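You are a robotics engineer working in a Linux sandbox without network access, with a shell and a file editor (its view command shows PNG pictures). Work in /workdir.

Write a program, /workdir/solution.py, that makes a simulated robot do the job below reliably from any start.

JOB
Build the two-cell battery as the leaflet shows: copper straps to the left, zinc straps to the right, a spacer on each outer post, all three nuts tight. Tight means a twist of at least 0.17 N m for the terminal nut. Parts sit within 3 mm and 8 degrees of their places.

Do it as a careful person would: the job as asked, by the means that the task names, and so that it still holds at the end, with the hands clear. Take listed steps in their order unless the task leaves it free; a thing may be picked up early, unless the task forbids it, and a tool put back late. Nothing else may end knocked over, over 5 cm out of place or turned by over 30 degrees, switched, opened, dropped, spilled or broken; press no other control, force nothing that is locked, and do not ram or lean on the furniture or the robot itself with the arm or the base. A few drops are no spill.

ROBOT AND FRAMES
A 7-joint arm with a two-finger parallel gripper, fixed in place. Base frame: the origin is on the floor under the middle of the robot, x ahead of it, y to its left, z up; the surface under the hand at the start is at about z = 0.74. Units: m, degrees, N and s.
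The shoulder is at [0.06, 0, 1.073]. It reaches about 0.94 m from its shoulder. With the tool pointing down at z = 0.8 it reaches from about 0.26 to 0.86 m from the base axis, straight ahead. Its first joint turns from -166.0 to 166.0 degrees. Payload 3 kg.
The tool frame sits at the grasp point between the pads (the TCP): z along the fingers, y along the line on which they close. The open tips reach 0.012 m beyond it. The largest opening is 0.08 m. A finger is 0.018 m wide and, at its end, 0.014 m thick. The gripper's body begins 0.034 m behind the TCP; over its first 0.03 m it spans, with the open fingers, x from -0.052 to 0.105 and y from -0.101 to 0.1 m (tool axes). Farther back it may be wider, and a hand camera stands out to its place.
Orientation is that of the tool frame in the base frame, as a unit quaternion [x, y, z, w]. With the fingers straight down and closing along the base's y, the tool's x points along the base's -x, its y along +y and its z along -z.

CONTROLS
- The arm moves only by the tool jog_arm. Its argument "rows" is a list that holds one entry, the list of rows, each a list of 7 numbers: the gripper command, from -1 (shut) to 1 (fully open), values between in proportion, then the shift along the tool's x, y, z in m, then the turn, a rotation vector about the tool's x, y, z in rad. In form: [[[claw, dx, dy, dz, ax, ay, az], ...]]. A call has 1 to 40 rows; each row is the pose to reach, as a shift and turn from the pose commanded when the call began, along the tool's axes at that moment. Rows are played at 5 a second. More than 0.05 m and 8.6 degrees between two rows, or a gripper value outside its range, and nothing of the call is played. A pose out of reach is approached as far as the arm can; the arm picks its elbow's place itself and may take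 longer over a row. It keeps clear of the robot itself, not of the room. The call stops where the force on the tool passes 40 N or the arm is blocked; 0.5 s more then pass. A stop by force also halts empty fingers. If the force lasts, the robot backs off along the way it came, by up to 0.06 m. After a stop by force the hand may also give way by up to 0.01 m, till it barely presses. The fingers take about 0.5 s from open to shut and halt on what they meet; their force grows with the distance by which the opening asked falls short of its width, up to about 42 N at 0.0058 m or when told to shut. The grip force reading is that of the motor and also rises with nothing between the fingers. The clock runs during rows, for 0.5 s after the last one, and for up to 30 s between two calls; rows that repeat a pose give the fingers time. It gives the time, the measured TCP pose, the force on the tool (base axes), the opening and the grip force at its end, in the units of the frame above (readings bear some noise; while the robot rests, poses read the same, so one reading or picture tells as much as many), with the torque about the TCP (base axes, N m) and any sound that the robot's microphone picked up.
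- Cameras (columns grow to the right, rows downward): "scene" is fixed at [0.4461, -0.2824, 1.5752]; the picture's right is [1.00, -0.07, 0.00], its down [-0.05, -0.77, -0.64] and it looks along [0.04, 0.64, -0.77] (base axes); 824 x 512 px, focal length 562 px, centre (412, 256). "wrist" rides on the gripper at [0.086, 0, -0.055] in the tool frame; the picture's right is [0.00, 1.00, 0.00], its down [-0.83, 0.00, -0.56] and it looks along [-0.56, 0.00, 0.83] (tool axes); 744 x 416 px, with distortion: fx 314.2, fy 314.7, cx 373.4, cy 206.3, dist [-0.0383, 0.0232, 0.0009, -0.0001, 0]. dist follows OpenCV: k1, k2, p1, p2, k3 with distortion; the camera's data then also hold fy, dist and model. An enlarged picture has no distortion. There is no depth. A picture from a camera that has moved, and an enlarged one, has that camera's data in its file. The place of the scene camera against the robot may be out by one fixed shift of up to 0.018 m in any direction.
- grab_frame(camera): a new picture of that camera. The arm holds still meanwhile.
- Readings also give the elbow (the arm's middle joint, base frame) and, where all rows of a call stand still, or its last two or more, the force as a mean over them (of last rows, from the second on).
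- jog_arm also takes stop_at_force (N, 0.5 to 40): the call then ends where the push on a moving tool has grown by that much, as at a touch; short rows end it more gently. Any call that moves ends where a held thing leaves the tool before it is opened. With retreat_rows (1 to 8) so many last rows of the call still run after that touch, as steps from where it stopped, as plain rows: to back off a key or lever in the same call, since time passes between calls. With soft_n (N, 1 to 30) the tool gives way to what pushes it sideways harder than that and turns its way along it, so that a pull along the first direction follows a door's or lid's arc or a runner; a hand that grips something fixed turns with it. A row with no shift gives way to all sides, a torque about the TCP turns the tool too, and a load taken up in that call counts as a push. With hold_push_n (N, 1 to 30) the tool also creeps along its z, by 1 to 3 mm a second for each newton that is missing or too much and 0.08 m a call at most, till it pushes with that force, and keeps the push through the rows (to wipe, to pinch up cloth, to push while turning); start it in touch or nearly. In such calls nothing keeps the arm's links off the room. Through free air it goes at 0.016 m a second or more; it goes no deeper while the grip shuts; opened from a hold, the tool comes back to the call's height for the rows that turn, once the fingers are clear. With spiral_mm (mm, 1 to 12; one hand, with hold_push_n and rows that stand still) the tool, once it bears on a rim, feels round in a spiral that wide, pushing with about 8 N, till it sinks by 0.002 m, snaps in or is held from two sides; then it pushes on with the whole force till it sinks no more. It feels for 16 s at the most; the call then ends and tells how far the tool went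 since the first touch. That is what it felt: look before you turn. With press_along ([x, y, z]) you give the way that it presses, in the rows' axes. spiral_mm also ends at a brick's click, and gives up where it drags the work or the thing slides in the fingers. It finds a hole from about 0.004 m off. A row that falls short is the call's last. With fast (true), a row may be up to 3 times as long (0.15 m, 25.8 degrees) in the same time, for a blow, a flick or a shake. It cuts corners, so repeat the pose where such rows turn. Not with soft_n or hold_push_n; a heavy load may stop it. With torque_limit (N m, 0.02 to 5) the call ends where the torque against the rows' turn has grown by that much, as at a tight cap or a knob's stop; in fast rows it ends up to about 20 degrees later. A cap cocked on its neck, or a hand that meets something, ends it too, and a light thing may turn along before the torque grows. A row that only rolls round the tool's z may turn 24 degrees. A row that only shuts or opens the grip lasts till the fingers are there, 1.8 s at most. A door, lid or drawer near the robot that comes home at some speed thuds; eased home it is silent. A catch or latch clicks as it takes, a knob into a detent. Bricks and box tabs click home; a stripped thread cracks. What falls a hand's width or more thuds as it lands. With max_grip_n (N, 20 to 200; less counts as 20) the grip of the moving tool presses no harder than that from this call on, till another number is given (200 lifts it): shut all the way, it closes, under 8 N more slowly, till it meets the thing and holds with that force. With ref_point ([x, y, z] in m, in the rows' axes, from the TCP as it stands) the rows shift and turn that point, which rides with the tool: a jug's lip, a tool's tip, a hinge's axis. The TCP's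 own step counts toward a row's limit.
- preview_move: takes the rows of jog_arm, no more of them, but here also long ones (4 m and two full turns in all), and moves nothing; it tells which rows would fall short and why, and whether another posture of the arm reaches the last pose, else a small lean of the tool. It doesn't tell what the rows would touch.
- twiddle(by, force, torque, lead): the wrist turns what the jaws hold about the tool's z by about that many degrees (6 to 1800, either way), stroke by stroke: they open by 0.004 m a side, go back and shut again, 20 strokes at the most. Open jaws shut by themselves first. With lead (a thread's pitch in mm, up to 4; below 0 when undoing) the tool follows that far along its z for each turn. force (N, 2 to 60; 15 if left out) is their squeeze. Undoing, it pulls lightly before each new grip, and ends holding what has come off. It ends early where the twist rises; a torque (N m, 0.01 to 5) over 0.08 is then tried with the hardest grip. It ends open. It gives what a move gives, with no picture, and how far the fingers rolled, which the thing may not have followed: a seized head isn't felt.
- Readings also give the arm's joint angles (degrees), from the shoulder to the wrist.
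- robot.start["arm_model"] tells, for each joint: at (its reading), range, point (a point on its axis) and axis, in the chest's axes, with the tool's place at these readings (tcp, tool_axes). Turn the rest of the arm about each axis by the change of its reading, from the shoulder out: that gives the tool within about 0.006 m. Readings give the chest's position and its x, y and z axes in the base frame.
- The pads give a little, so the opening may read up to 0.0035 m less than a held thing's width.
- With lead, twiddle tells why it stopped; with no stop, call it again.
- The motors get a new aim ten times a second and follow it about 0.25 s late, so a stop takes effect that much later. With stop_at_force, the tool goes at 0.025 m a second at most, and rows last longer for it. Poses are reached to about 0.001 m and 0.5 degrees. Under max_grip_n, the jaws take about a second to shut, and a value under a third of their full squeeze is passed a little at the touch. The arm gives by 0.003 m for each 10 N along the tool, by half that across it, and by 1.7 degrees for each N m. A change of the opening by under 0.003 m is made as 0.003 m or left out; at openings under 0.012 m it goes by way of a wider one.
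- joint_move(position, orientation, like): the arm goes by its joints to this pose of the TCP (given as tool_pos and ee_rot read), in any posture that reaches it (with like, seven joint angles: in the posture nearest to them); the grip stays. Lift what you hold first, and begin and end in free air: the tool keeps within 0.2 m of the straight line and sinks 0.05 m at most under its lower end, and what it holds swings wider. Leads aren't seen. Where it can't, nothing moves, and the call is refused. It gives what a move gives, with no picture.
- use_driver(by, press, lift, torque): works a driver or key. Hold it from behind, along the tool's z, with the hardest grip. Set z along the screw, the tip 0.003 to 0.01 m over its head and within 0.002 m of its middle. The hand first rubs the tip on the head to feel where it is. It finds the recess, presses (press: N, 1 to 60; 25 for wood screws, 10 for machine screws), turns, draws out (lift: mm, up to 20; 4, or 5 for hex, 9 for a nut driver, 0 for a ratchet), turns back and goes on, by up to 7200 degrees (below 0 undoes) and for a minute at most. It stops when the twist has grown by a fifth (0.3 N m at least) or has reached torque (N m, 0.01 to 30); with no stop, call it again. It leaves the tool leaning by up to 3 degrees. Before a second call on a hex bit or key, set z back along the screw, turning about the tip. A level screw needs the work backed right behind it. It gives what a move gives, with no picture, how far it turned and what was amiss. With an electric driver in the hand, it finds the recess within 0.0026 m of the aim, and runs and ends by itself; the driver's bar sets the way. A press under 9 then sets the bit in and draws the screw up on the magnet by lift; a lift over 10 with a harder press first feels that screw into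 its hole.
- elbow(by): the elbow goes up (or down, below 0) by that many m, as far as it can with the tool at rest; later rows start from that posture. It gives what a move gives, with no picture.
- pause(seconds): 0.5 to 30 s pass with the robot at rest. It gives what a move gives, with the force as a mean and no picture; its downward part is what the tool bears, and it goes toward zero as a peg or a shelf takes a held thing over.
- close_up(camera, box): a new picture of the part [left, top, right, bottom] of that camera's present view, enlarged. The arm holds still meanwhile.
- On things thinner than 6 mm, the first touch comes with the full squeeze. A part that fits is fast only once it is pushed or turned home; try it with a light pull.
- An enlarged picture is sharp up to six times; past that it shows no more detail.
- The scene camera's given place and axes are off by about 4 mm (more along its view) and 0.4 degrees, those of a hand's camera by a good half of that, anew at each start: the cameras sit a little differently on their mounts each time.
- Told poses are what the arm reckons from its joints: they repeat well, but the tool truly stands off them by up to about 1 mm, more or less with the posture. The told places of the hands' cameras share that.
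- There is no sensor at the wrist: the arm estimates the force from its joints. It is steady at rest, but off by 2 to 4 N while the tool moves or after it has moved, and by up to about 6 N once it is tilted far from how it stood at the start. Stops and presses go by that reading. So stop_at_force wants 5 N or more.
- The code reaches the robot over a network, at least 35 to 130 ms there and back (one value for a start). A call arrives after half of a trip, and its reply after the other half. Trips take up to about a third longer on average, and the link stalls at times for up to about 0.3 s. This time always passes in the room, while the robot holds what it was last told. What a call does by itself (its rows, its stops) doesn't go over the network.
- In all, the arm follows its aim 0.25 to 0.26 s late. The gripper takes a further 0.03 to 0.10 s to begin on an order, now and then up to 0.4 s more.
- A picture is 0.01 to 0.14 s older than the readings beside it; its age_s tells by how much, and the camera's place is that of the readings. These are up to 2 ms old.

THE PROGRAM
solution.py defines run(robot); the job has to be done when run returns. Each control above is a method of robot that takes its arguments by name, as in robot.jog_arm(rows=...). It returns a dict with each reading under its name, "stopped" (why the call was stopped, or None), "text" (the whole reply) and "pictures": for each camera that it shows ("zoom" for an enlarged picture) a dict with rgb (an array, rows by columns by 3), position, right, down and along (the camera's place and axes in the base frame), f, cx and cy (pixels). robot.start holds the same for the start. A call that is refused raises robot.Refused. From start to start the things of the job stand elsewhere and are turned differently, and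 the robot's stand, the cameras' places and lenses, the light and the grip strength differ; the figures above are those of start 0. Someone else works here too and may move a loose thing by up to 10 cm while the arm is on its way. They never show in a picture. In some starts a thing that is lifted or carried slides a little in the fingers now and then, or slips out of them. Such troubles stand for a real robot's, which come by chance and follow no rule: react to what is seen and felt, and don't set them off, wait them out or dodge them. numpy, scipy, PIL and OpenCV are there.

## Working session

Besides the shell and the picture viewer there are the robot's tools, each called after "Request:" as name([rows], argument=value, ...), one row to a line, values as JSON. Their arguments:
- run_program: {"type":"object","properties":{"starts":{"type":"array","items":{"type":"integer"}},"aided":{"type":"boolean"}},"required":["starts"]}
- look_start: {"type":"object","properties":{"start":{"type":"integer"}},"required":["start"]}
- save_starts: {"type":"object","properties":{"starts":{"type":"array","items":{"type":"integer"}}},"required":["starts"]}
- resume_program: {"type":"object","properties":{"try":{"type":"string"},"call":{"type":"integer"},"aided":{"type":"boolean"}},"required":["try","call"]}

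Start 0 reads:
t: 0.0
tool_pos: [0.3606, 0.2808, 1.0844]
ee_rot: [-0.001, 1.0, 0.0, 0.001]
wrist_force: [0.0, 0.0, 0.0]
moment: [0.0, 0.0, 0.0]
width: 0.0799
grip_force: 0.2
joint angles: [42.1, -24.4, 0.9, 141.8, 0.3, 62.6, 42.6]
elbow: [0.0181, -0.036, 1.3951]
chest position: [-0.0001, -0.0001, 1.073]
chest axes: [[1.0, 0.0004, 0.0], [-0.0004, 1.0, 0.0], [0.0, 0.0, 1.0]]
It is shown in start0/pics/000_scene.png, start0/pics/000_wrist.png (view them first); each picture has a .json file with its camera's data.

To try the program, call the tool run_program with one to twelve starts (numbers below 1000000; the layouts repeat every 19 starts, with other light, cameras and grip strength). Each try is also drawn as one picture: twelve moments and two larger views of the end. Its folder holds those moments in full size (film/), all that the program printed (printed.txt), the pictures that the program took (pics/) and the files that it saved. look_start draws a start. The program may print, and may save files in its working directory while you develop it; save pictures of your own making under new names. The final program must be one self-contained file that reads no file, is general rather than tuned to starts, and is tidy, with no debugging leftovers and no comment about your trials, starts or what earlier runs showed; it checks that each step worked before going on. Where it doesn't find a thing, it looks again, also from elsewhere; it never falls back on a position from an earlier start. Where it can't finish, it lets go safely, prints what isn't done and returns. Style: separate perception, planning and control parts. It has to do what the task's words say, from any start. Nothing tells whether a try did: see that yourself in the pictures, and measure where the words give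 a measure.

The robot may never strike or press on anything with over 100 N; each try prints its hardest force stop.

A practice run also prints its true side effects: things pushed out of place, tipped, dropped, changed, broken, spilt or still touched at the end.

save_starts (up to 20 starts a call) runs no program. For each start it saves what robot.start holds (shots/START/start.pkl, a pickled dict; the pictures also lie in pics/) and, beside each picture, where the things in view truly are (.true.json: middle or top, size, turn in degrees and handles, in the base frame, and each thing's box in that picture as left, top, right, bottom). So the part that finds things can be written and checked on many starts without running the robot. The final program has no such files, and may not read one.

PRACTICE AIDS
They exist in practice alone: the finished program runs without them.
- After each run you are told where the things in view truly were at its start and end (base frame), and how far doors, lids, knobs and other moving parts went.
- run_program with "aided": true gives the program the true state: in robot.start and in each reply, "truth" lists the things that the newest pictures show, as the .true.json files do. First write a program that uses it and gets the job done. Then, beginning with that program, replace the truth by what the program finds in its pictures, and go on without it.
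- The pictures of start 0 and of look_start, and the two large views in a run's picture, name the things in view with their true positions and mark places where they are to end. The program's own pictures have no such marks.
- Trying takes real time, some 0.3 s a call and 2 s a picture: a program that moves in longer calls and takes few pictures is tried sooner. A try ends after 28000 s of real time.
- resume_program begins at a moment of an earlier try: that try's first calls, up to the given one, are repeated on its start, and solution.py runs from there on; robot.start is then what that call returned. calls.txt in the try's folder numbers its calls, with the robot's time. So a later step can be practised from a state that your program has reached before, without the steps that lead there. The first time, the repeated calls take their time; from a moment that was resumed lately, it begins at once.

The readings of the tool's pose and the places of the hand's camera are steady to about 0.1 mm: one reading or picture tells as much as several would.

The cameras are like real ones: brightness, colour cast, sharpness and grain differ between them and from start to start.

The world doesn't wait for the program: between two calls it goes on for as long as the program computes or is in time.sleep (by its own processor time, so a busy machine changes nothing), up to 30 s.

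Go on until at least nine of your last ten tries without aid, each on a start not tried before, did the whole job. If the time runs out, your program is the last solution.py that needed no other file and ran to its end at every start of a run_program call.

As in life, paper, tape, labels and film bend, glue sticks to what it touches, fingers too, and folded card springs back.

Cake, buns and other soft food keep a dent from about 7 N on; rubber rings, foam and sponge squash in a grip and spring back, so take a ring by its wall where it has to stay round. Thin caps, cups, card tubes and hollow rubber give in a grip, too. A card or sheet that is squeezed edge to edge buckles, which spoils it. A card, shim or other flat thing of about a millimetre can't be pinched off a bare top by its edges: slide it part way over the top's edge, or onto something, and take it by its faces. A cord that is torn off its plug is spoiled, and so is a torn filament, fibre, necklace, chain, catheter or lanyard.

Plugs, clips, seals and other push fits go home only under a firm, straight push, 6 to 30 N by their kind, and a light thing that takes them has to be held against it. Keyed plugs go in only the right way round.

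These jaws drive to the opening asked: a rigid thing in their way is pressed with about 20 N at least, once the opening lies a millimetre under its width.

```bash
cd /workdir; ls -laR . | head -50; cat start0/pics/*.json; nproc; free -g; python3 -V; pip list 2>/dev/null
```

```text
.:
total 16
drwxr-xr-x  4 agent agent 4096 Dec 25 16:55 .
drwxr-xr-x 22 root  root  4096 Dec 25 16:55 ..
drwxr-xr-x  2 agent agent 4096 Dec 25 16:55 pics
drwxr-xr-x  3 agent agent 4096 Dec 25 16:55 start0

./pics:
total 8
drwxr-xr-x 2 agent agent 4096 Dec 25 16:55 .
drwxr-xr-x 4 agent agent 4096 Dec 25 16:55 ..

./start0:
total 12
drwxr-xr-x 3 agent agent 4096 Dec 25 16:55 .
drwxr-xr-x 4 agent agent 4096 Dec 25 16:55 ..
drwxr-xr-x 2 agent agent 4096 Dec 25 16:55 pics

./start0/pics:
total 1072
drwxr-xr-x 2 agent agent   4096 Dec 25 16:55 .
drwxr-xr-x 3 agent agent   4096 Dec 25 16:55 ..
-rw-r--r-- 1 agent agent    197 Jan  1  1970 000_scene.json
-rw-r--r-- 1 agent agent 604828 Jan  1  1970 000_scene.png
-rw-r--r-- 1 agent agent    274 Jan  1  1970 000_wrist.json
-rw-r--r-- 1 agent agent 473876 Jan  1  1970 000_wrist.png
{"position": [0.4461, -0.2824, 1.5752], "right": [0.9977, -0.0684, 0.0], "down": [-0.0525, -0.7653, -0.6415], "along": [0.0439, 0.64, -0.7671], "f": 562.2, "cx": 412.0, "cy": 256.0, "age_s": 0.096}{"position": [0.2748, 0.2812, 1.1387], "right": [-0.0009, 1.0, -0.0013], "down": [0.8264, 0.0015, 0.563], "along": [0.563, -0.0005, -0.8264], "f": 314.2, "cx": 373.4, "cy": 206.3, "fy": 314.7, "dist": [-0.0383, 0.0232, 0.0009, -0.0001, 0], "model": "radial", "age_s": 0.045}2
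               total        used        free      shared  buff/cache   available
Mem:               3           0           3           0           0           3
Swap:              0           0           0
Python 3.13.15
```

View /workdir/start0/pics/000_scene.png

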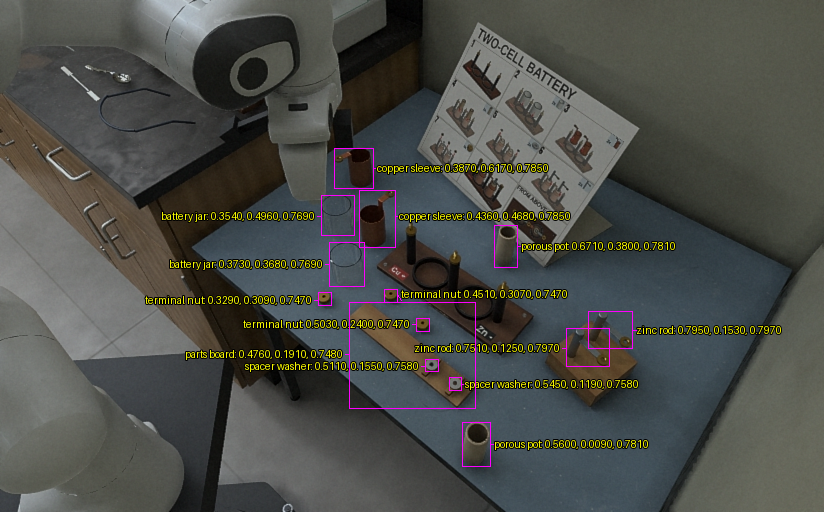

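View /workdir/start0/pics/000_wrist.png

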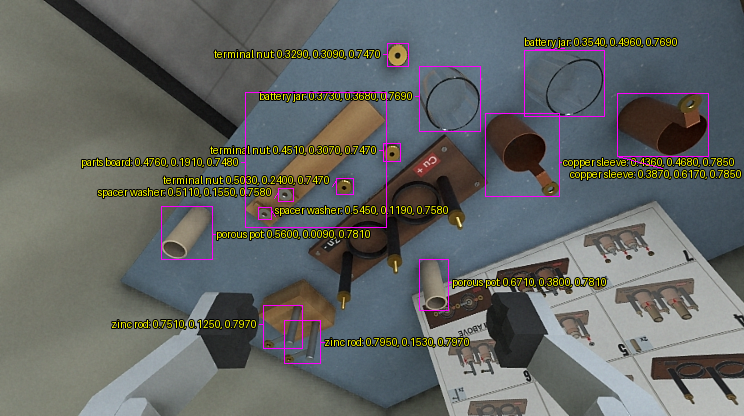

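Request:
save_starts(starts=[0,1,2,3,4,5,6,7,8,9,10,11,12,13,14,15,16,17,18])

```text
shots/0: start.pkl, pics/000_scene.true.json, pics/000_wrist.true.json
shots/1: start.pkl, pics/000_scene.true.json, pics/000_wrist.true.json
shots/2: start.pkl, pics/000_scene.true.json, pics/000_wrist.true.json
shots/3: start.pkl, pics/000_scene.true.json, pics/000_wrist.true.json
shots/4: start.pkl, pics/000_scene.true.json, pics/000_wrist.true.json
shots/5: start.pkl, pics/000_scene.true.json, pics/000_wrist.true.json
shots/6: start.pkl, pics/000_scene.true.json, pics/000_wrist.true.json
shots/7: start.pkl, pics/000_scene.true.json, pics/000_wrist.true.json
shots/8: start.pkl, pics/000_scene.true.json, pics/000_wrist.true.json
shots/9: start.pkl, pics/000_scene.true.json, pics/000_wrist.true.json
shots/10: start.pkl, pics/000_scene.true.json, pics/000_wrist.true.json
shots/11: start.pkl, pics/000_scene.true.json, pics/000_wrist.true.json
shots/12: start.pkl, pics/000_scene.true.json, pics/000_wrist.true.json
shots/13: start.pkl, pics/000_scene.true.json, pics/000_wrist.true.json
shots/14: start.pkl, pics/000_scene.true.json, pics/000_wrist.true.json
shots/15: start.pkl, pics/000_scene.true.json, pics/000_wrist.true.json
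shots/16: start.pkl, pics/000_scene.true.json, pics/000_wrist.true.json
shots/17: start.pkl, pics/000_scene.true.json, pics/000_wrist.true.json
shots/18: start.pkl, pics/000_scene.true.json, pics/000_wrist.true.json
```

```bash
cd /workdir; ls shots/0 shots/0/pics; cat shots/0/pics/000_scene.true.json; echo; python3 -c "
import pickle
s=pickle.load(open('shots/0/start.pkl','rb'))
for k,v in s.items():
    if k=='pictures':
        for c,p in v.items(): print(c,{a:(b if a!='rgb' else b.shape) for a,b in p.items()})
    else: print(k,v)
"; python3 -c "
import cv2,scipy,numpy,PIL;print(cv2.__version__,scipy.__version__,numpy.__version__,PIL.__version__)
import matplotlib"
```

```text
shots/0:
pics
start.pkl

shots/0/pics:
000_scene.json
000_scene.png
000_scene.true.json
000_wrist.json
000_wrist.png
000_wrist.true.json
{"time_s": 0.0, "things": [{"name": "battery jar", "centre": [0.373, 0.368, 0.769], "size": [0.059, 0.059, 0.058], "yaw": 110.0, "tilt": 0, "foot_top_z": [0.74, 0.798], "box": [329, 242, 364, 286]}, {"name": "copper sleeve", "centre": [0.436, 0.468, 0.785], "size": [0.084, 0.049, 0.09], "yaw": -138.0, "tilt": 0, "foot_top_z": [0.74, 0.83], "box": [359, 190, 395, 247]}, {"name": "porous pot", "centre": [0.671, 0.38, 0.781], "size": [0.034, 0.034, 0.082], "yaw": -132.0, "tilt": 0, "foot_top_z": [0.74, 0.822], "box": [494, 225, 517, 267]}, {"name": "zinc rod", "centre": [0.751, 0.125, 0.797], "size": [0.066, 0.018, 0.105], "yaw": -58.0, "tilt": 0, "foot_top_z": [0.745, 0.85], "box": [566, 328, 609, 366]}, {"name": "spacer washer", "centre": [0.511, 0.155, 0.758], "size": [0.02, 0.02, 0.004], "yaw": -46.0, "tilt": 0, "foot_top_z": [0.756, 0.76], "box": [425, 359, 438, 371]}, {"name": "battery jar", "centre": [0.354, 0.496, 0.769], "size": [0.059, 0.059, 0.058],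 "yaw": -52.0, "tilt": 0, "foot_top_z": [0.74, 0.798], "box": [321, 195, 354, 235]}, {"name": "copper sleeve", "centre": [0.387, 0.617, 0.785], "size": [0.084, 0.049, 0.09], "yaw": 36.0, "tilt": 0, "foot_top_z": [0.74, 0.83], "box": [334, 148, 373, 188]}, {"name": "porous pot", "centre": [0.56, 0.009, 0.781], "size": [0.034, 0.034, 0.082], "yaw": 111.0, "tilt": 0, "foot_top_z": [0.74, 0.822], "box": [462, 422, 490, 466]}, {"name": "zinc rod", "centre": [0.795, 0.153, 0.797], "size": [0.066, 0.018, 0.105], "yaw": -58.0, "tilt": 0, "foot_top_z": [0.745, 0.85], "box": [588, 311, 632, 348]}, {"name": "spacer washer", "centre": [0.545, 0.119, 0.758], "size": [0.02, 0.02, 0.004], "yaw": -46.0, "tilt": 0, "foot_top_z": [0.756, 0.76], "box": [449, 377, 461, 390]}, {"name": "terminal nut", "centre": [0.451, 0.307, 0.747], "size": [0.023, 0.023, 0.014], "yaw": 159.0, "tilt": 0, "foot_top_z": [0.74, 0.754], "box": [384, 289, 397, 302]}, {"name": "terminal nut", "centre": [0.329, 0.309, 0.747], "size": [0.023, 0.023, 0.014], "yaw": 9.0, "tilt": 0, "foot_top_z": [0.74, 0.754], "box": [318, 292, 331, 305]}, {"name": "terminal nut", "centre": [0.503, 0.24, 0.747], "size": [0.023, 0.023, 0.014], "yaw": 42.0, "tilt": 0, "foot_top_z": [0.74, 0.754], "box": [416, 318, 429, 331]}, {"name": "parts board", "centre": [0.476, 0.191, 0.748], "size": [0.25, 0.048, 0.016], "yaw": -46.0, "tilt": 0, "foot_top_z": [0.74, 0.756], "box": [349, 302, 475, 408]}]}
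stopped None
text t: 0.0
tool_pos: [0.3606, 0.2808, 1.0844]
ee_rot: [-0.001, 1.0, 0.0, 0.001]
wrist_force: [0.0, 0.0, 0.0]
moment: [0.0, 0.0, 0.0]
width: 0.0799
grip_force: 0.2
joint angles: [42.1, -24.4, 0.9, 141.8, 0.3, 62.6, 42.6]
elbow: [0.0181, -0.036, 1.3951]
chest position: [-0.0001, -0.0001, 1.073]
chest axes: [[1.0, 0.0004, 0.0], [-0.0004, 1.0, 0.0], [0.0, 0.0, 1.0]]
t 0.0
tool_pos [0.3606, 0.2808, 1.0844]
ee_rot [-0.001, 1.0, 0.0, 0.001]
wrist_force [0.0, 0.0, 0.0]
moment [0.0, 0.0, 0.0]
width 0.0799
grip_force 0.2
joint angles [42.1, -24.4, 0.9, 141.8, 0.3, 62.6, 42.6]
elbow [0.0181, -0.036, 1.3951]
chest position [-0.0001, -0.0001, 1.073]
chest axes [[1.0, 0.0004, 0.0], [-0.0004, 1.0, 0.0], [0.0, 0.0, 1.0]]
scene {'position': array([ 0.4461, -0.2824,  1.5752]), 'right': array([ 0.9977, -0.0684,  0.    ]), 'down': array([-0.0525, -0.7653, -0.6415]), 'along': array([ 0.0439,  0.64  , -0.7671]), 'f': 562.2, 'cx': 412.0, 'cy': 256.0, 'age_s': 0.096, 'rgb': (512, 824, 3)}
wrist {'position': array([0.2748, 0.2812, 1.1387]), 'right': array([-9.0e-04,  1.0e+00, -1.3e-03]), 'down': array([0.8264, 0.0015, 0.563 ]), 'along': array([ 5.630e-01, -5.000e-04, -8.264e-01]), 'f': 314.2, 'cx': 373.4, 'cy': 206.3, 'fy': 314.7, 'dist': array([-0.0383,  0.0232,  0.0009, -0.0001,  0.    ]), 'model': 'radial', 'age_s': 0.045, 'rgb': (416, 744, 3)}
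arm_model {'at': [42.1, -24.43, 0.86, 141.83, 0.31, 62.55, 42.63], 'range': [[-164.0, 164.0], [-99.0, 99.0], [-164.0, 164.0], [6.0, 174.0], [-164.0, 164.0], [-33.0, 179.0], [-209.0, 119.0]], 'point': [[0.06, 0.0, 0.0], [0.06, 0.0, 0.0], [-0.037, -0.0876, 0.2877], [0.0179, -0.0364, 0.3218], [0.296, 0.221, 0.2184], [0.296, 0.221, 0.2184], [0.3608, 0.2807, 0.1114]], 'axis': [[0.0, 0.0, 1.0], [-0.6704, 0.742, 0.0], [-0.3069, -0.2773, 0.9105], [-0.6805, 0.7328, -0.0062], [0.6525, 0.6021, -0.4602], [-0.6787, 0.7345, -0.0014], [0.0016, -0.0005, -1.0]], 'slides': [False, False, False, False, False, False, False], 'tcp': [0.361, 0.2806, 0.0114], 'tool_axes': [[-1.0, -0.0019, -0.0016], [-0.0019, 1.0, -0.0005], [0.0016, -0.0005, -1.0]]}
4.12.0 1.16.1 2.3.5 12.3.0Traceback (most recent call last):
  File "<string>", line 3, in <module>
    import matplotlib
ModuleNotFoundError: No module named 'matplotlib'
```

```bash
cd /workdir; mkdir -p dev; cat > dev/mont.py <<'E'
import sys,cv2,numpy as np
def mont(files,out,cols=2,scale=1.0):
    ims=[cv2.imread(f) if isinstance(f,str) else f for f in files]
    ims=[cv2.resize(i,None,fx=scale,fy=scale,interpolation=cv2.INTER_AREA if scale<1 else cv2.INTER_CUBIC) for i in ims]
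    h=max(i.shape[0] for i in ims);w=max(i.shape[1] for i in ims)
    rows=(len(ims)+cols-1)//cols
    M=np.zeros((h*rows,w*cols,3),np.uint8)
    for k,i in enumerate(ims):
        M[k//cols*h:k//cols*h+i.shape[0],k%cols*w:k%cols*w+i.shape[1]]=i
    cv2.imwrite(out,M)
if __name__=='__main__':
    mont(sys.argv[4:],sys.argv[1],int(sys.argv[2]),float(sys.argv[3]))
E
python3 dev/mont.py /tmp/a.png 3 0.75 shots/{1,2,3,4,5,6,7,8,9}/pics/000_scene.png; python3 dev/mont.py /tmp/b.png 3 0.75 shots/{10,11,12,13,14,15,16,17,18}/pics/000_scene.png
```

```text
(no output)
```

View /tmp/a.png

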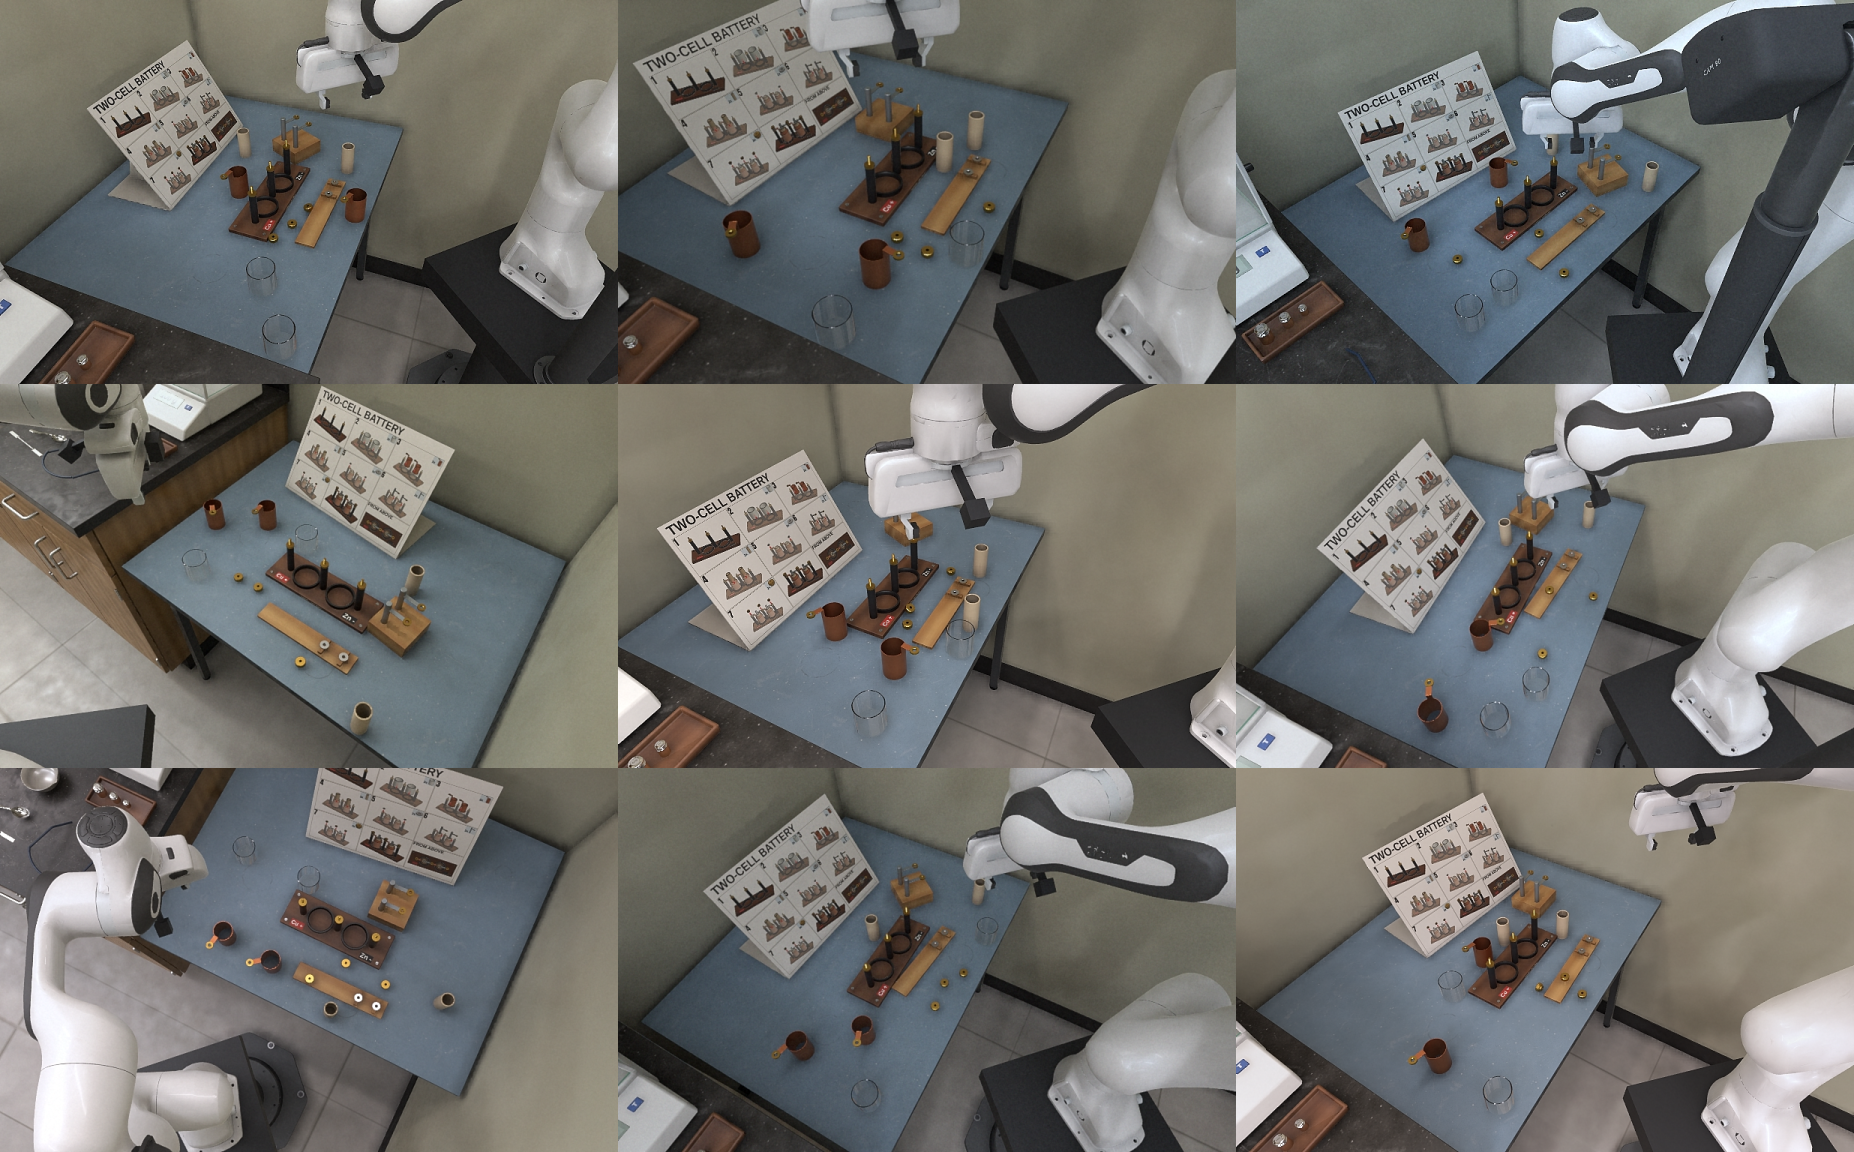

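View /tmp/b.png

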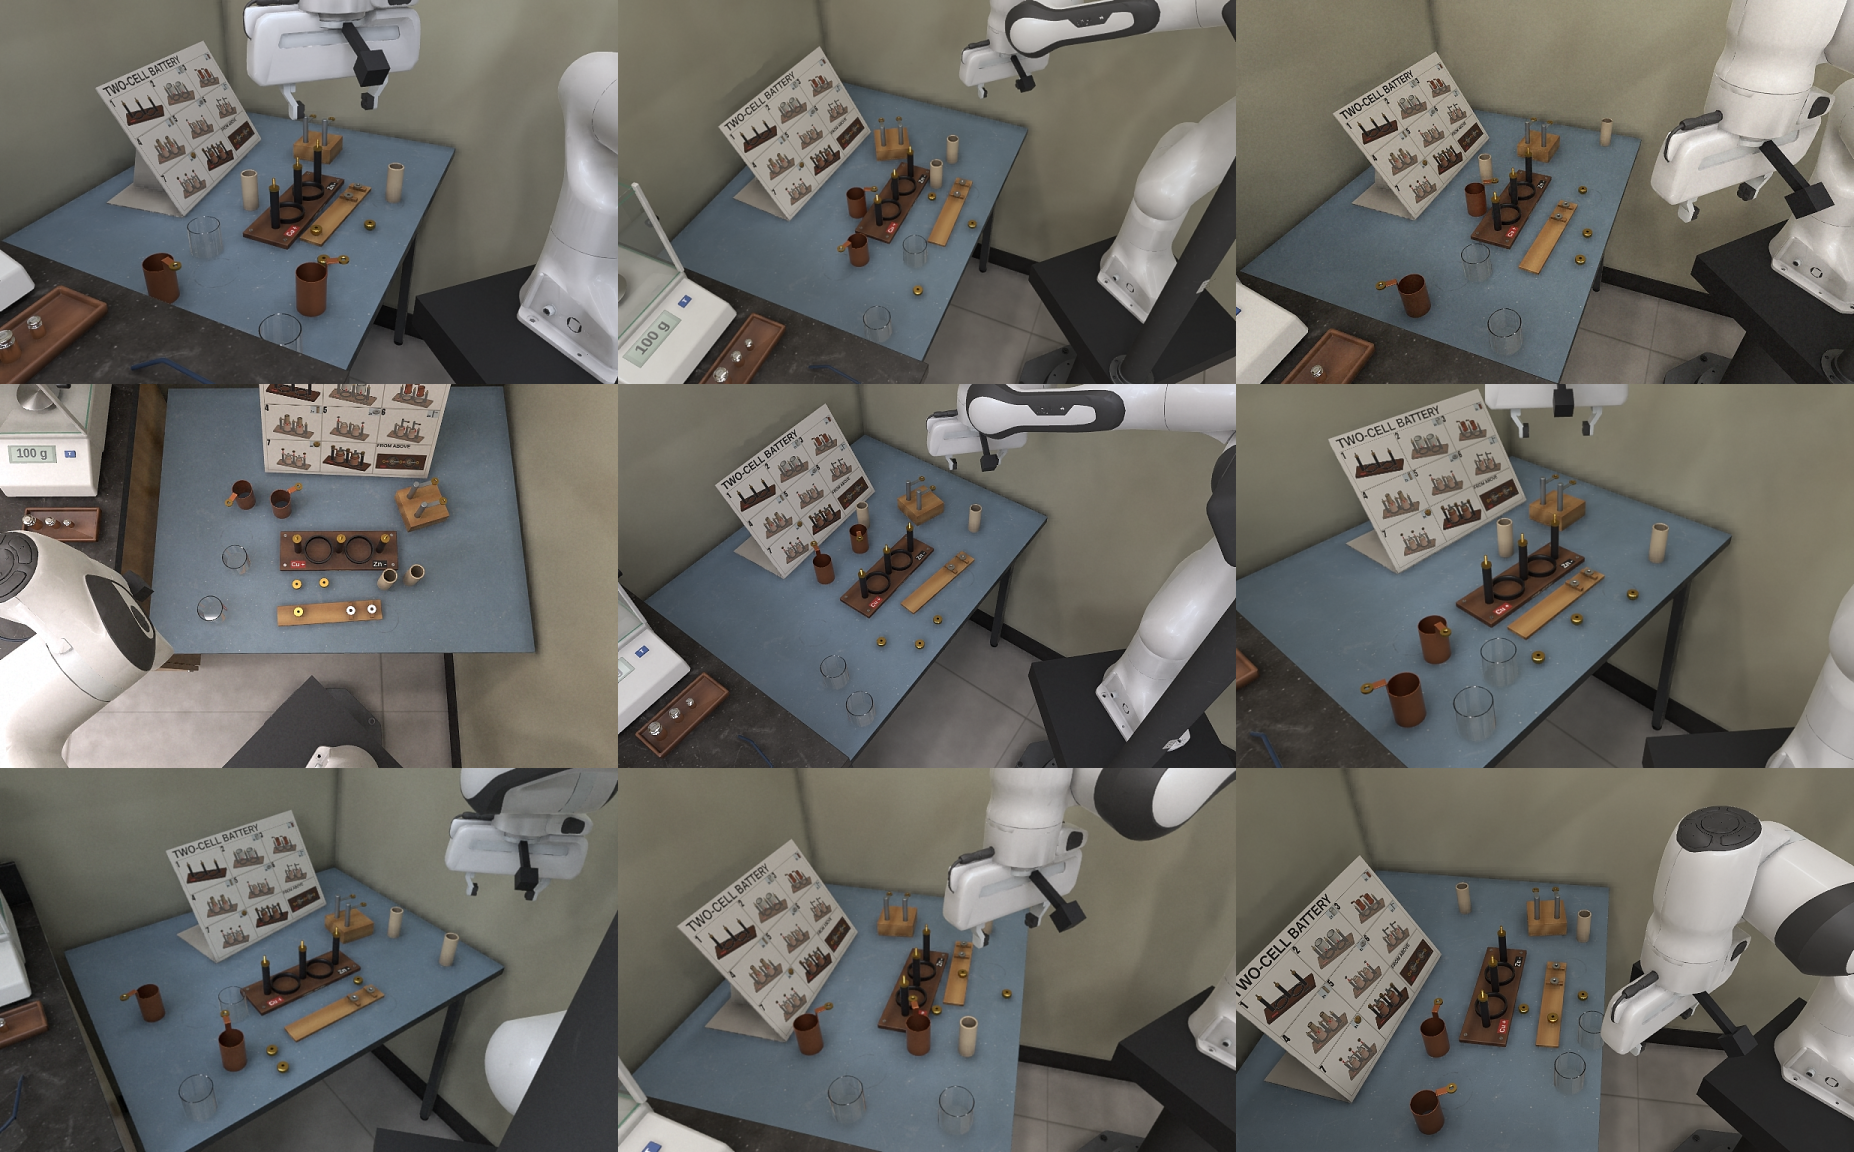

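```bash
cd /workdir; cat > solution.py <<'E'
import numpy as np, cv2, pickle
def run(robot):
    def cu(cam, box, name):
        r = robot.close_up(camera=cam, box=box)
        p = r['pictures']['zoom']
        print(name, {k:(v if k!='rgb' else v.shape) for k,v in p.items()})
        cv2.imwrite(name+'.png', p['rgb'][:,:,::-1])
        return r
    r=cu('scene',[410,15,650,270],'leaf')
    print(r['text'])
    print(r.keys())
    cu('scene',[440,30,560,130],'leaf1')
    cu('scene',[520,90,640,190],'leaf2')
    cu('scene',[420,90,540,190],'leaf3')
    cu('scene',[480,160,600,260],'leaf4')
    cu('scene',[370,210,540,350],'base')
    cu('scene',[540,295,650,410],'zinc')
    cu('scene',[400,340,490,410],'wash')
    cu('scene',[310,180,410,310],'jar')
    cu('wrist',[300,130,500,320],'wbase')
    print(robot.start.get('truth'))
E
python3 - <<'E'
import pickle,json,numpy as np
for s in range(19):
    st=pickle.load(open(f'/workdir/shots/{s}/start.pkl','rb'))
    print(s,st['tool_pos'],st['ee_rot'],st['joint angles'],st['chest position'],st['arm_model']['point'][0],st['pictures']['scene']['position'],st['pictures']['scene']['f'],st['pictures']['wrist']['f'],st['pictures']['wrist']['rgb'].shape)
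E
```

```text
0 [0.3606, 0.2808, 1.0844] [-0.001, 1.0, 0.0, 0.001] [42.1, -24.4, 0.9, 141.8, 0.3, 62.6, 42.6] [-0.0001, -0.0001, 1.073] [0.06, 0.0, 0.0] [ 0.4461 -0.2824  1.5752] 562.2 314.2 (416, 744, 3)
1 [0.3589, 0.3266, 1.0688] [0.001, 1.0, 0.0, 0.0] [47.5, -17.8, 0.0, 138.2, 0.0, 59.6, 47.6] [0.0001, 0.0, 1.073] [0.06, 0.0, 0.0] [-0.3193  0.714   1.4682] 576.1 314.2 (416, 744, 3)
2 [0.356, 0.3298, 1.0909] [0.0, 1.0, 0.0, 0.0] [47.9, -19.0, 0.2, 136.0, 0.1, 63.0, 48.0] [0.0001, 0.0002, 1.073] [0.06, 0.0, 0.0] [-0.2757  0.488   1.4124] 681.1 314.2 (416, 744, 3)
3 [0.3888, 0.2902, 1.0496] [0.0, 1.0, 0.0, 0.0] [41.5, -17.3, 0.0, 140.8, 0.0, 56.5, 41.4] [-0.0, -0.0001, 1.0731] [0.06, 0.0, 0.0] [-0.4661  0.3893  1.7311] 703.4 314.2 (416, 744, 3)
4 [0.2263, 0.4838, 1.0885] [-0.001, 1.0, -0.002, 0.0] [69.9, -6.8, 1.1, 123.8, 0.1, 63.1, 70.8] [0.0, 0.0, 1.0728] [0.06, 0.0, 0.0] [ 0.426  -0.1394  1.547 ] 547.9 314.2 (416, 744, 3)
5 [0.2779, 0.486, 1.1289] [0.001, 1.0, -0.001, 0.0] [65.7, -4.7, 0.1, 115.4, 0.0, 69.3, 65.9] [0.0, -0.0, 1.073] [0.06, 0.0, 0.0] [-0.2169  0.6785  1.4434] 600.9 314.2 (416, 744, 3)
6 [0.4044, 0.1948, 1.091] [0.0, 1.0, 0.0, -0.001] [29.4, -27.7, 0.1, 143.5, 0.1, 64.2, 29.4] [0.0, 0.0, 1.0733] [0.06, 0.0, 0.0] [-0.1436  0.4867  1.6039] 527.7 314.2 (416, 744, 3)
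7 [0.4334, -0.1149, 1.1417] [0.0, 1.0, 0.0, 0.0] [-16.0, -30.3, -0.9, 138.1, -0.5, 72.2, -16.7] [0.0001, -0.0, 1.073] [0.06, 0.0, 0.0] [ 0.0406 -0.284   2.1013] 703.4 314.2 (416, 744, 3)
8 [0.3963, 0.1073, 1.1181] [0.0, 1.0, 0.0, 0.0] [15.8, -37.1, 1.6, 146.5, 1.0, 70.6, 16.7] [0.0, -0.0, 1.073] [0.06, 0.0, 0.0] [-0.0506  0.4128  1.6375] 506.6 314.2 (416, 744, 3)
9 [0.4968, 0.0406, 1.1112] [0.001, 1.0, 0.0, 0.0] [4.6, -20.6, 0.6, 134.4, 0.3, 66.2, 5.1] [0.0001, -0.0001, 1.073] [0.06, 0.0, 0.0] [-0.1516  0.4674  1.5629] 537.5 314.2 (416, 744, 3)
10 [0.1663, 0.3693, 1.0896] [-0.001, 1.0, -0.001, 0.0] [72.6, -29.8, 1.1, 145.4, 0.7, 64.5, 73.3] [0.0001, -0.0001, 1.073] [0.06, 0.0, 0.0] [-0.3431  0.5763  1.2674] 637.0 314.2 (416, 744, 3)
11 [0.3886, 0.2228, 1.1177] [-0.003, 1.0, -0.001, 0.001] [33.1, -28.5, 0.9, 140.2, 0.4, 68.3, 33.5] [-0.0002, -0.0001, 1.0728] [0.06, 0.0, 0.0] [-0.4675  0.7587  1.7702] 703.4 314.2 (416, 744, 3)
12 [-0.0113, 0.4423, 1.1049] [0.0, 1.0, 0.0, 0.001] [49.3, -27.0, 44.4, 132.8, 19.9, 68.4, 82.8] [-0.0, 0.0, 1.073] [0.06, 0.0, 0.0] [-0.2646  0.7929  1.4035] 546.3 314.2 (416, 744, 3)
13 [0.0332, 0.4656, 1.1389] [0.001, 1.0, 0.0, 0.0] [55.7, -20.1, 33.4, 126.2, 11.6, 71.1, 83.8] [-0.0, -0.0002, 1.0729] [0.06, 0.0, 0.0] [0.156  0.2031 1.7633] 578.9 314.2 (416, 744, 3)
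14 [0.4323, 0.3241, 1.1489] [0.0, 1.0, 0.0, 0.0] [39.6, -12.0, 1.4, 120.5, 0.3, 71.5, 40.8] [-0.0001, -0.0, 1.0729] [0.06, 0.0, 0.0] [-0.4161  0.5729  1.8275] 693.1 314.2 (416, 744, 3)
15 [0.4334, 0.3286, 1.1208] [0.0, 1.0, 0.0, 0.0] [40.8, -10.6, 0.5, 123.1, 0.1, 67.4, 41.3] [-0.0001, -0.0001, 1.073] [0.06, 0.0, 0.0] [-0.3104  0.3934  1.3879] 703.4 314.2 (416, 744, 3)
16 [0.4226, 0.0533, 1.0808] [0.0, 1.0, 0.0, 0.0] [8.1, -32.9, 0.2, 149.1, 0.1, 63.8, 8.3] [-0.0001, -0.0, 1.0731] [0.06, 0.0, 0.0] [-0.2603  0.2618  1.41  ] 572.6 314.2 (416, 744, 3)
17 [0.2335, 0.5078, 1.0839] [0.0, 1.0, 0.0, 0.0] [70.1, -2.4, 1.0, 119.4, 0.0, 62.9, 71.1] [-0.0, 0.0001, 1.0731] [0.06, 0.0, 0.0] [-0.1297  0.8615  1.3866] 551.4 314.2 (416, 744, 3)
18 [0.1613, 0.4228, 1.0685] [0.0, 1.0, 0.0, 0.0] [75.3, -19.3, 1.2, 139.7, 0.4, 59.6, 76.2] [0.0, -0.0, 1.073] [0.06, 0.0, 0.0] [-0.041   0.7761  1.5346] 625.6 314.2 (416, 744, 3)
```

Request:
run_program(starts=[0], aided=true)

```text
start 0: the program ran to its end; ended at 1 s after 10 calls; force stops 0; side effects: none; picture: runs/002_start0/film.png
truly, at the start (base frame, m): battery jar middle [0.373, 0.368, 0.769], turned 110.0 degrees; copper sleeve middle [0.436, 0.468, 0.785], turned -138.0 degrees; porous pot middle [0.671, 0.38, 0.781], turned -132.0 degrees; zinc rod middle [0.751, 0.125, 0.797], turned -58.0 degrees; spacer washer middle [0.511, 0.155, 0.758], turned -46.0 degrees; battery jar middle [0.354, 0.496, 0.769], turned -52.0 degrees; copper sleeve middle [0.387, 0.617, 0.785], turned 36.0 degrees; porous pot middle [0.56, 0.009, 0.781], turned 111.0 degrees; zinc rod middle [0.795, 0.153, 0.797], turned -58.0 degrees; spacer washer middle [0.545, 0.119, 0.758], turned -46.0 degrees; terminal nut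 middle [0.451, 0.307, 0.747], turned 159.0 degrees; terminal nut middle [0.329, 0.309, 0.747], turned 9.0 degrees; terminal nut middle [0.503, 0.24, 0.747], turned 42.0 degrees; parts board middle [0.476, 0.191, 0.748], turned -46.0 degrees
truly, at the end (base frame, m): battery jar middle [0.373, 0.368, 0.769], turned 110.0 degrees; copper sleeve middle [0.436, 0.468, 0.785], turned -138.0 degrees; porous pot middle [0.671, 0.38, 0.781], turned -132.0 degrees; zinc rod middle [0.751, 0.125, 0.797], turned -58.0 degrees; spacer washer middle [0.511, 0.155, 0.758], turned -46.0 degrees; battery jar middle [0.354, 0.496, 0.769], turned -52.0 degrees; copper sleeve middle [0.387, 0.617, 0.785], turned 36.0 degrees; porous pot middle [0.56, 0.009, 0.781], turned 111.0 degrees; zinc rod middle [0.795, 0.153, 0.797], turned -58.0 degrees; spacer washer middle [0.545, 0.119, 0.758], turned -46.0 degrees; terminal nut middle [0.451, 0.307, 0.747], turned 159.0 degrees; terminal nut middle [0.329, 0.309, 0.747], turned 9.0 degrees; terminal nut middle [0.503, 0.24, 0.747], turned 42.0 degrees; parts board middle [0.476, 0.191, 0.748], turned -46.0 degrees
4461, -0.2824,  1.5752]), 'right': array([ 0.9977, -0.0684,  0.    ]), 'down': array([-0.0525, -0.7653, -0.6415]), 'along': array([ 0.0439,  0.64  , -0.7671]), 'f': 2214.3, 'cx': 616.8, 'cy': 299.3, 'age_s': 0.097, 'rgb': (512, 824, 3)}
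wbase {'position': array([0.2749, 0.2811, 1.1387]), 'right': array([-6.0e-04,  1.0e+00, -1.2e-03]), 'down': array([0.8264, 0.0012, 0.563 ]), 'along': array([ 5.630e-01, -6.000e-04, -8.264e-01]), 'f': 684.8, 'cx': 313.1, 'cy': 167.4, 'age_s': 0.047, 'rgb': (417, 744, 3)}
[{'name': 'battery jar', 'centre': [0.373, 0.368, 0.769], 'size': [0.059, 0.059, 0.058], 'yaw': 110.0, 'tilt': 0, 'foot_top_z': [0.74, 0.798]}, {'name': 'copper sleeve', 'centre': [0.436, 0.468, 0.785], 'size': [0.084, 0.049, 0.09], 'yaw': -138.0, 'tilt': 0, 'foot_top_z': [0.74, 0.83]}, {'name': 'porous pot', 'centre': [0.671, 0.38, 0.781], 'size': [0.034, 0.034, 0.082], 'yaw': -132.0, 'tilt': 0, 'foot_top_z': [0.74, 0.822]}, {'name': 'zinc rod', 'centre': [0.751, 0.125, 0.797], 'size': [0.066, 0.018, 0.105], 'yaw': -58.0, 'tilt': 0, 'foot_top_z': [0.745, 0.85]}, {'name': 'spacer washer', 'centre': [0.511, 0.155, 0.758], 'size': [0.02, 0.02, 0.004], 'yaw': -46.0, 'tilt': 0, 'foot_top_z': [0.756, 0.76]}, {'name': 'battery jar', 'centre': [0.354, 0.496, 0.769], 'size': [0.059, 0.059, 0.058], 'yaw': -52.0, 'tilt': 0, 'foot_top_z': [0.74, 0.798]}, {'name': 'copper sleeve', 'centre': [0.387, 0.617, 0.785], 'size': [0.084, 0.049, 0.09], 'yaw': 36.0, 'tilt': 0, 'foot_top_z': [0.74, 0.83]}, {'name': 'porous pot', 'centre': [0.56, 0.009, 0.781], 'size': [0.034, 0.034, 0.082], 'yaw': 111.0, 'tilt': 0, 'foot_top_z': [0.74, 0.822]}, {'name': 'zinc rod', 'centre': [0.795, 0.153, 0.797], 'size': [0.066, 0.018, 0.105], 'yaw': -58.0, 'tilt': 0, 'foot_top_z': [0.745, 0.85]}, {'name': 'spacer washer', 'centre': [0.545, 0.119, 0.758], 'size': [0.02, 0.02, 0.004], 'yaw': -46.0, 'tilt': 0, 'foot_top_z': [0.756, 0.76]}, {'name': 'terminal nut', 'centre': [0.451, 0.307, 0.747], 'size': [0.023, 0.023, 0.014], 'yaw': 159.0, 'tilt':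 0, 'foot_top_z': [0.74, 0.754]}, {'name': 'terminal nut', 'centre': [0.329, 0.309, 0.747], 'size': [0.023, 0.023, 0.014], 'yaw': 9.0, 'tilt': 0, 'foot_top_z': [0.74, 0.754]}, {'name': 'terminal nut', 'centre': [0.503, 0.24, 0.747], 'size': [0.023, 0.023, 0.014], 'yaw': 42.0, 'tilt': 0, 'foot_top_z': [0.74, 0.754]}, {'name': 'parts board', 'centre': [0.476, 0.191, 0.748], 'size': [0.25, 0.048, 0.016], 'yaw': -46.0, 'tilt': 0, 'foot_top_z': [0.74, 0.756]}]
```

```bash
cd /workdir; ls -R runs/002_start0; cat runs/002_start0/calls.txt; head -c 2500 runs/002_start0/printed.txt; cd runs/002_start0; python3 ../../dev/mont.py /tmp/a.png 2 1 leaf1.png leaf2.png leaf3.png leaf4.png;  python3 ../../dev/mont.py /tmp/b.png 2 1 base.png zinc.png wash.png jar.png
```

```text
runs/002_start0:
base.png
calls.txt
film
film.png
jar.png
leaf.png
leaf1.png
leaf2.png
leaf3.png
leaf4.png
pics
printed.txt
solution.py
wash.png
wbase.png
zinc.png

runs/002_start0/film:
00_0s.png
01_0s.png
02_0s.png
03_0s.png
04_0s.png
05_0s.png
06_1s.png
07_1s.png
08_1s.png
09_1s.png
10_1s.png
11_1s.png

runs/002_start0/pics:
000_scene.json
000_scene.png
000_wrist.json
000_wrist.png
001_zoom.json
001_zoom.png
002_zoom.json
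002_zoom.png
003_zoom.json
003_zoom.png
004_zoom.json
004_zoom.png
005_zoom.json
005_zoom.png
006_zoom.json
006_zoom.png
007_zoom.json
007_zoom.png
008_zoom.json
008_zoom.png
009_zoom.json
009_zoom.png
010_zoom.json
010_zoom.png
1 0.1 s close_up
2 0.2 s close_up
3 0.3 s close_up
4 0.4 s close_up
5 0.5 s close_up
6 0.6 s close_up
7 0.7 s close_up
8 0.8 s close_up
9 0.9 s close_up
10 1.0 s close_up
leaf {'position': array([ 0.4461, -0.2824,  1.5752]), 'right': array([ 0.9977, -0.0684,  0.    ]), 'down': array([-0.0525, -0.7653, -0.6415]), 'along': array([ 0.0439,  0.64  , -0.7671]), 'f': 1128.8, 'cx': 175.1, 'cy': 483.9, 'age_s': 0.1, 'rgb': (512, 824, 3)}
2.01 times; it has an f, cx and cy of its own
dict_keys(['stopped', 'text', '2.01 times; it has an f, cx and cy of its own', 'truth', 'pictures'])
leaf1 {'position': array([ 0.4461, -0.2824,  1.5752]), 'right': array([ 0.9977, -0.0684,  0.    ]), 'down': array([-0.0525, -0.7653, -0.6415]), 'along': array([ 0.0439,  0.64  , -0.7671]), 'f': 2878.5, 'cx': -38.6, 'cy': 1157.1, 'age_s': 0.077, 'rgb': (512, 824, 3)}
leaf2 {'position': array([ 0.4461, -0.2824,  1.5752]), 'right': array([ 0.9977, -0.0684,  0.    ]), 'down': array([-0.0525, -0.7653, -0.6415]), 'along': array([ 0.0439,  0.64  , -0.7671]), 'f': 2878.5, 'cx': -448.2, 'cy': 849.9, 'age_s': 0.121, 'rgb': (512, 824, 3)}
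leaf3 {'position': array([ 0.4461, -0.2824,  1.5752]), 'right': array([ 0.9977, -0.0684,  0.    ]), 'down': array([-0.0525, -0.7653, -0.6415]), 'along': array([ 0.0439,  0.64  , -0.7671]), 'f': 2878.5, 'cx': 63.8, 'cy': 849.9, 'age_s': 0.098, 'rgb': (512, 824, 3)}
leaf4 {'position': array([ 0.4461, -0.2824,  1.5752]), 'right': array([ 0.9977, -0.0684,  0.    ]), 'down': array([-0.0525, -0.7653, -0.6415]), 'along': array([ 0.0439,  0.64  , -0.7671]), 'f': 2878.5, 'cx': -243.4, 'cy': 491.5, 'age_s': 0.065, 'rgb': (512, 824, 3)}
base {'position': array([ 0.4461, -0.2824,  1.5752]), 'right': array([ 0.9977, -0.0684,  0.    ]), 'down': array([-0.0525, -0.7653, -0.6415]), 'along': array([ 0.0439,  0.64  , -0.7671]), 'f': 2056.1, 'cx': 254.7, 'cy': 168.2, 'age_s': 0.109, 'rgb': (512, 824, 3)}
zinc {'position': array([ 0.4461, -0.2824,  1.5752]), 'right': array([ 0.9977, -0.0684,  0.    ]), 'down': array([-0.0525, -0.7653, -0.6415]), 'along': array([ 0.0439,  0.64  , -0.7671]), 'f': 2503.1, 'cx': -402.7, 'cy': -173.6, 'age_s': 0.076, 'rgb': (512, 824, 3)}
wash {'position': array([ 0.4461, -0.2824,  1.5752]), 'right': array([ 0.9977, -0.0684,  0.    ]), 'down': array([-0.0525, -0.7653, -0.6415]), 'along': array([ 0.0439,  0.64  , -0.7671]), 'f': 4112.2, 'cx': 170.6, 'cy': -614.4, 'age_s': 0.13, 'rgb': (512, 824, 3)}
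jar {'position': array([ 0.4461, -0.2824,  1.5752]), 'right': array([ 0.9977, -0.0684,  0.    ]), 'down': array([-0.0525, -0.7653, -0.6415]), 'along': array([ 0.0439,  0.64  , -0.7671]), 'f': 2214.3, 'cx': 616.8, 'cy': 299.3, '
```

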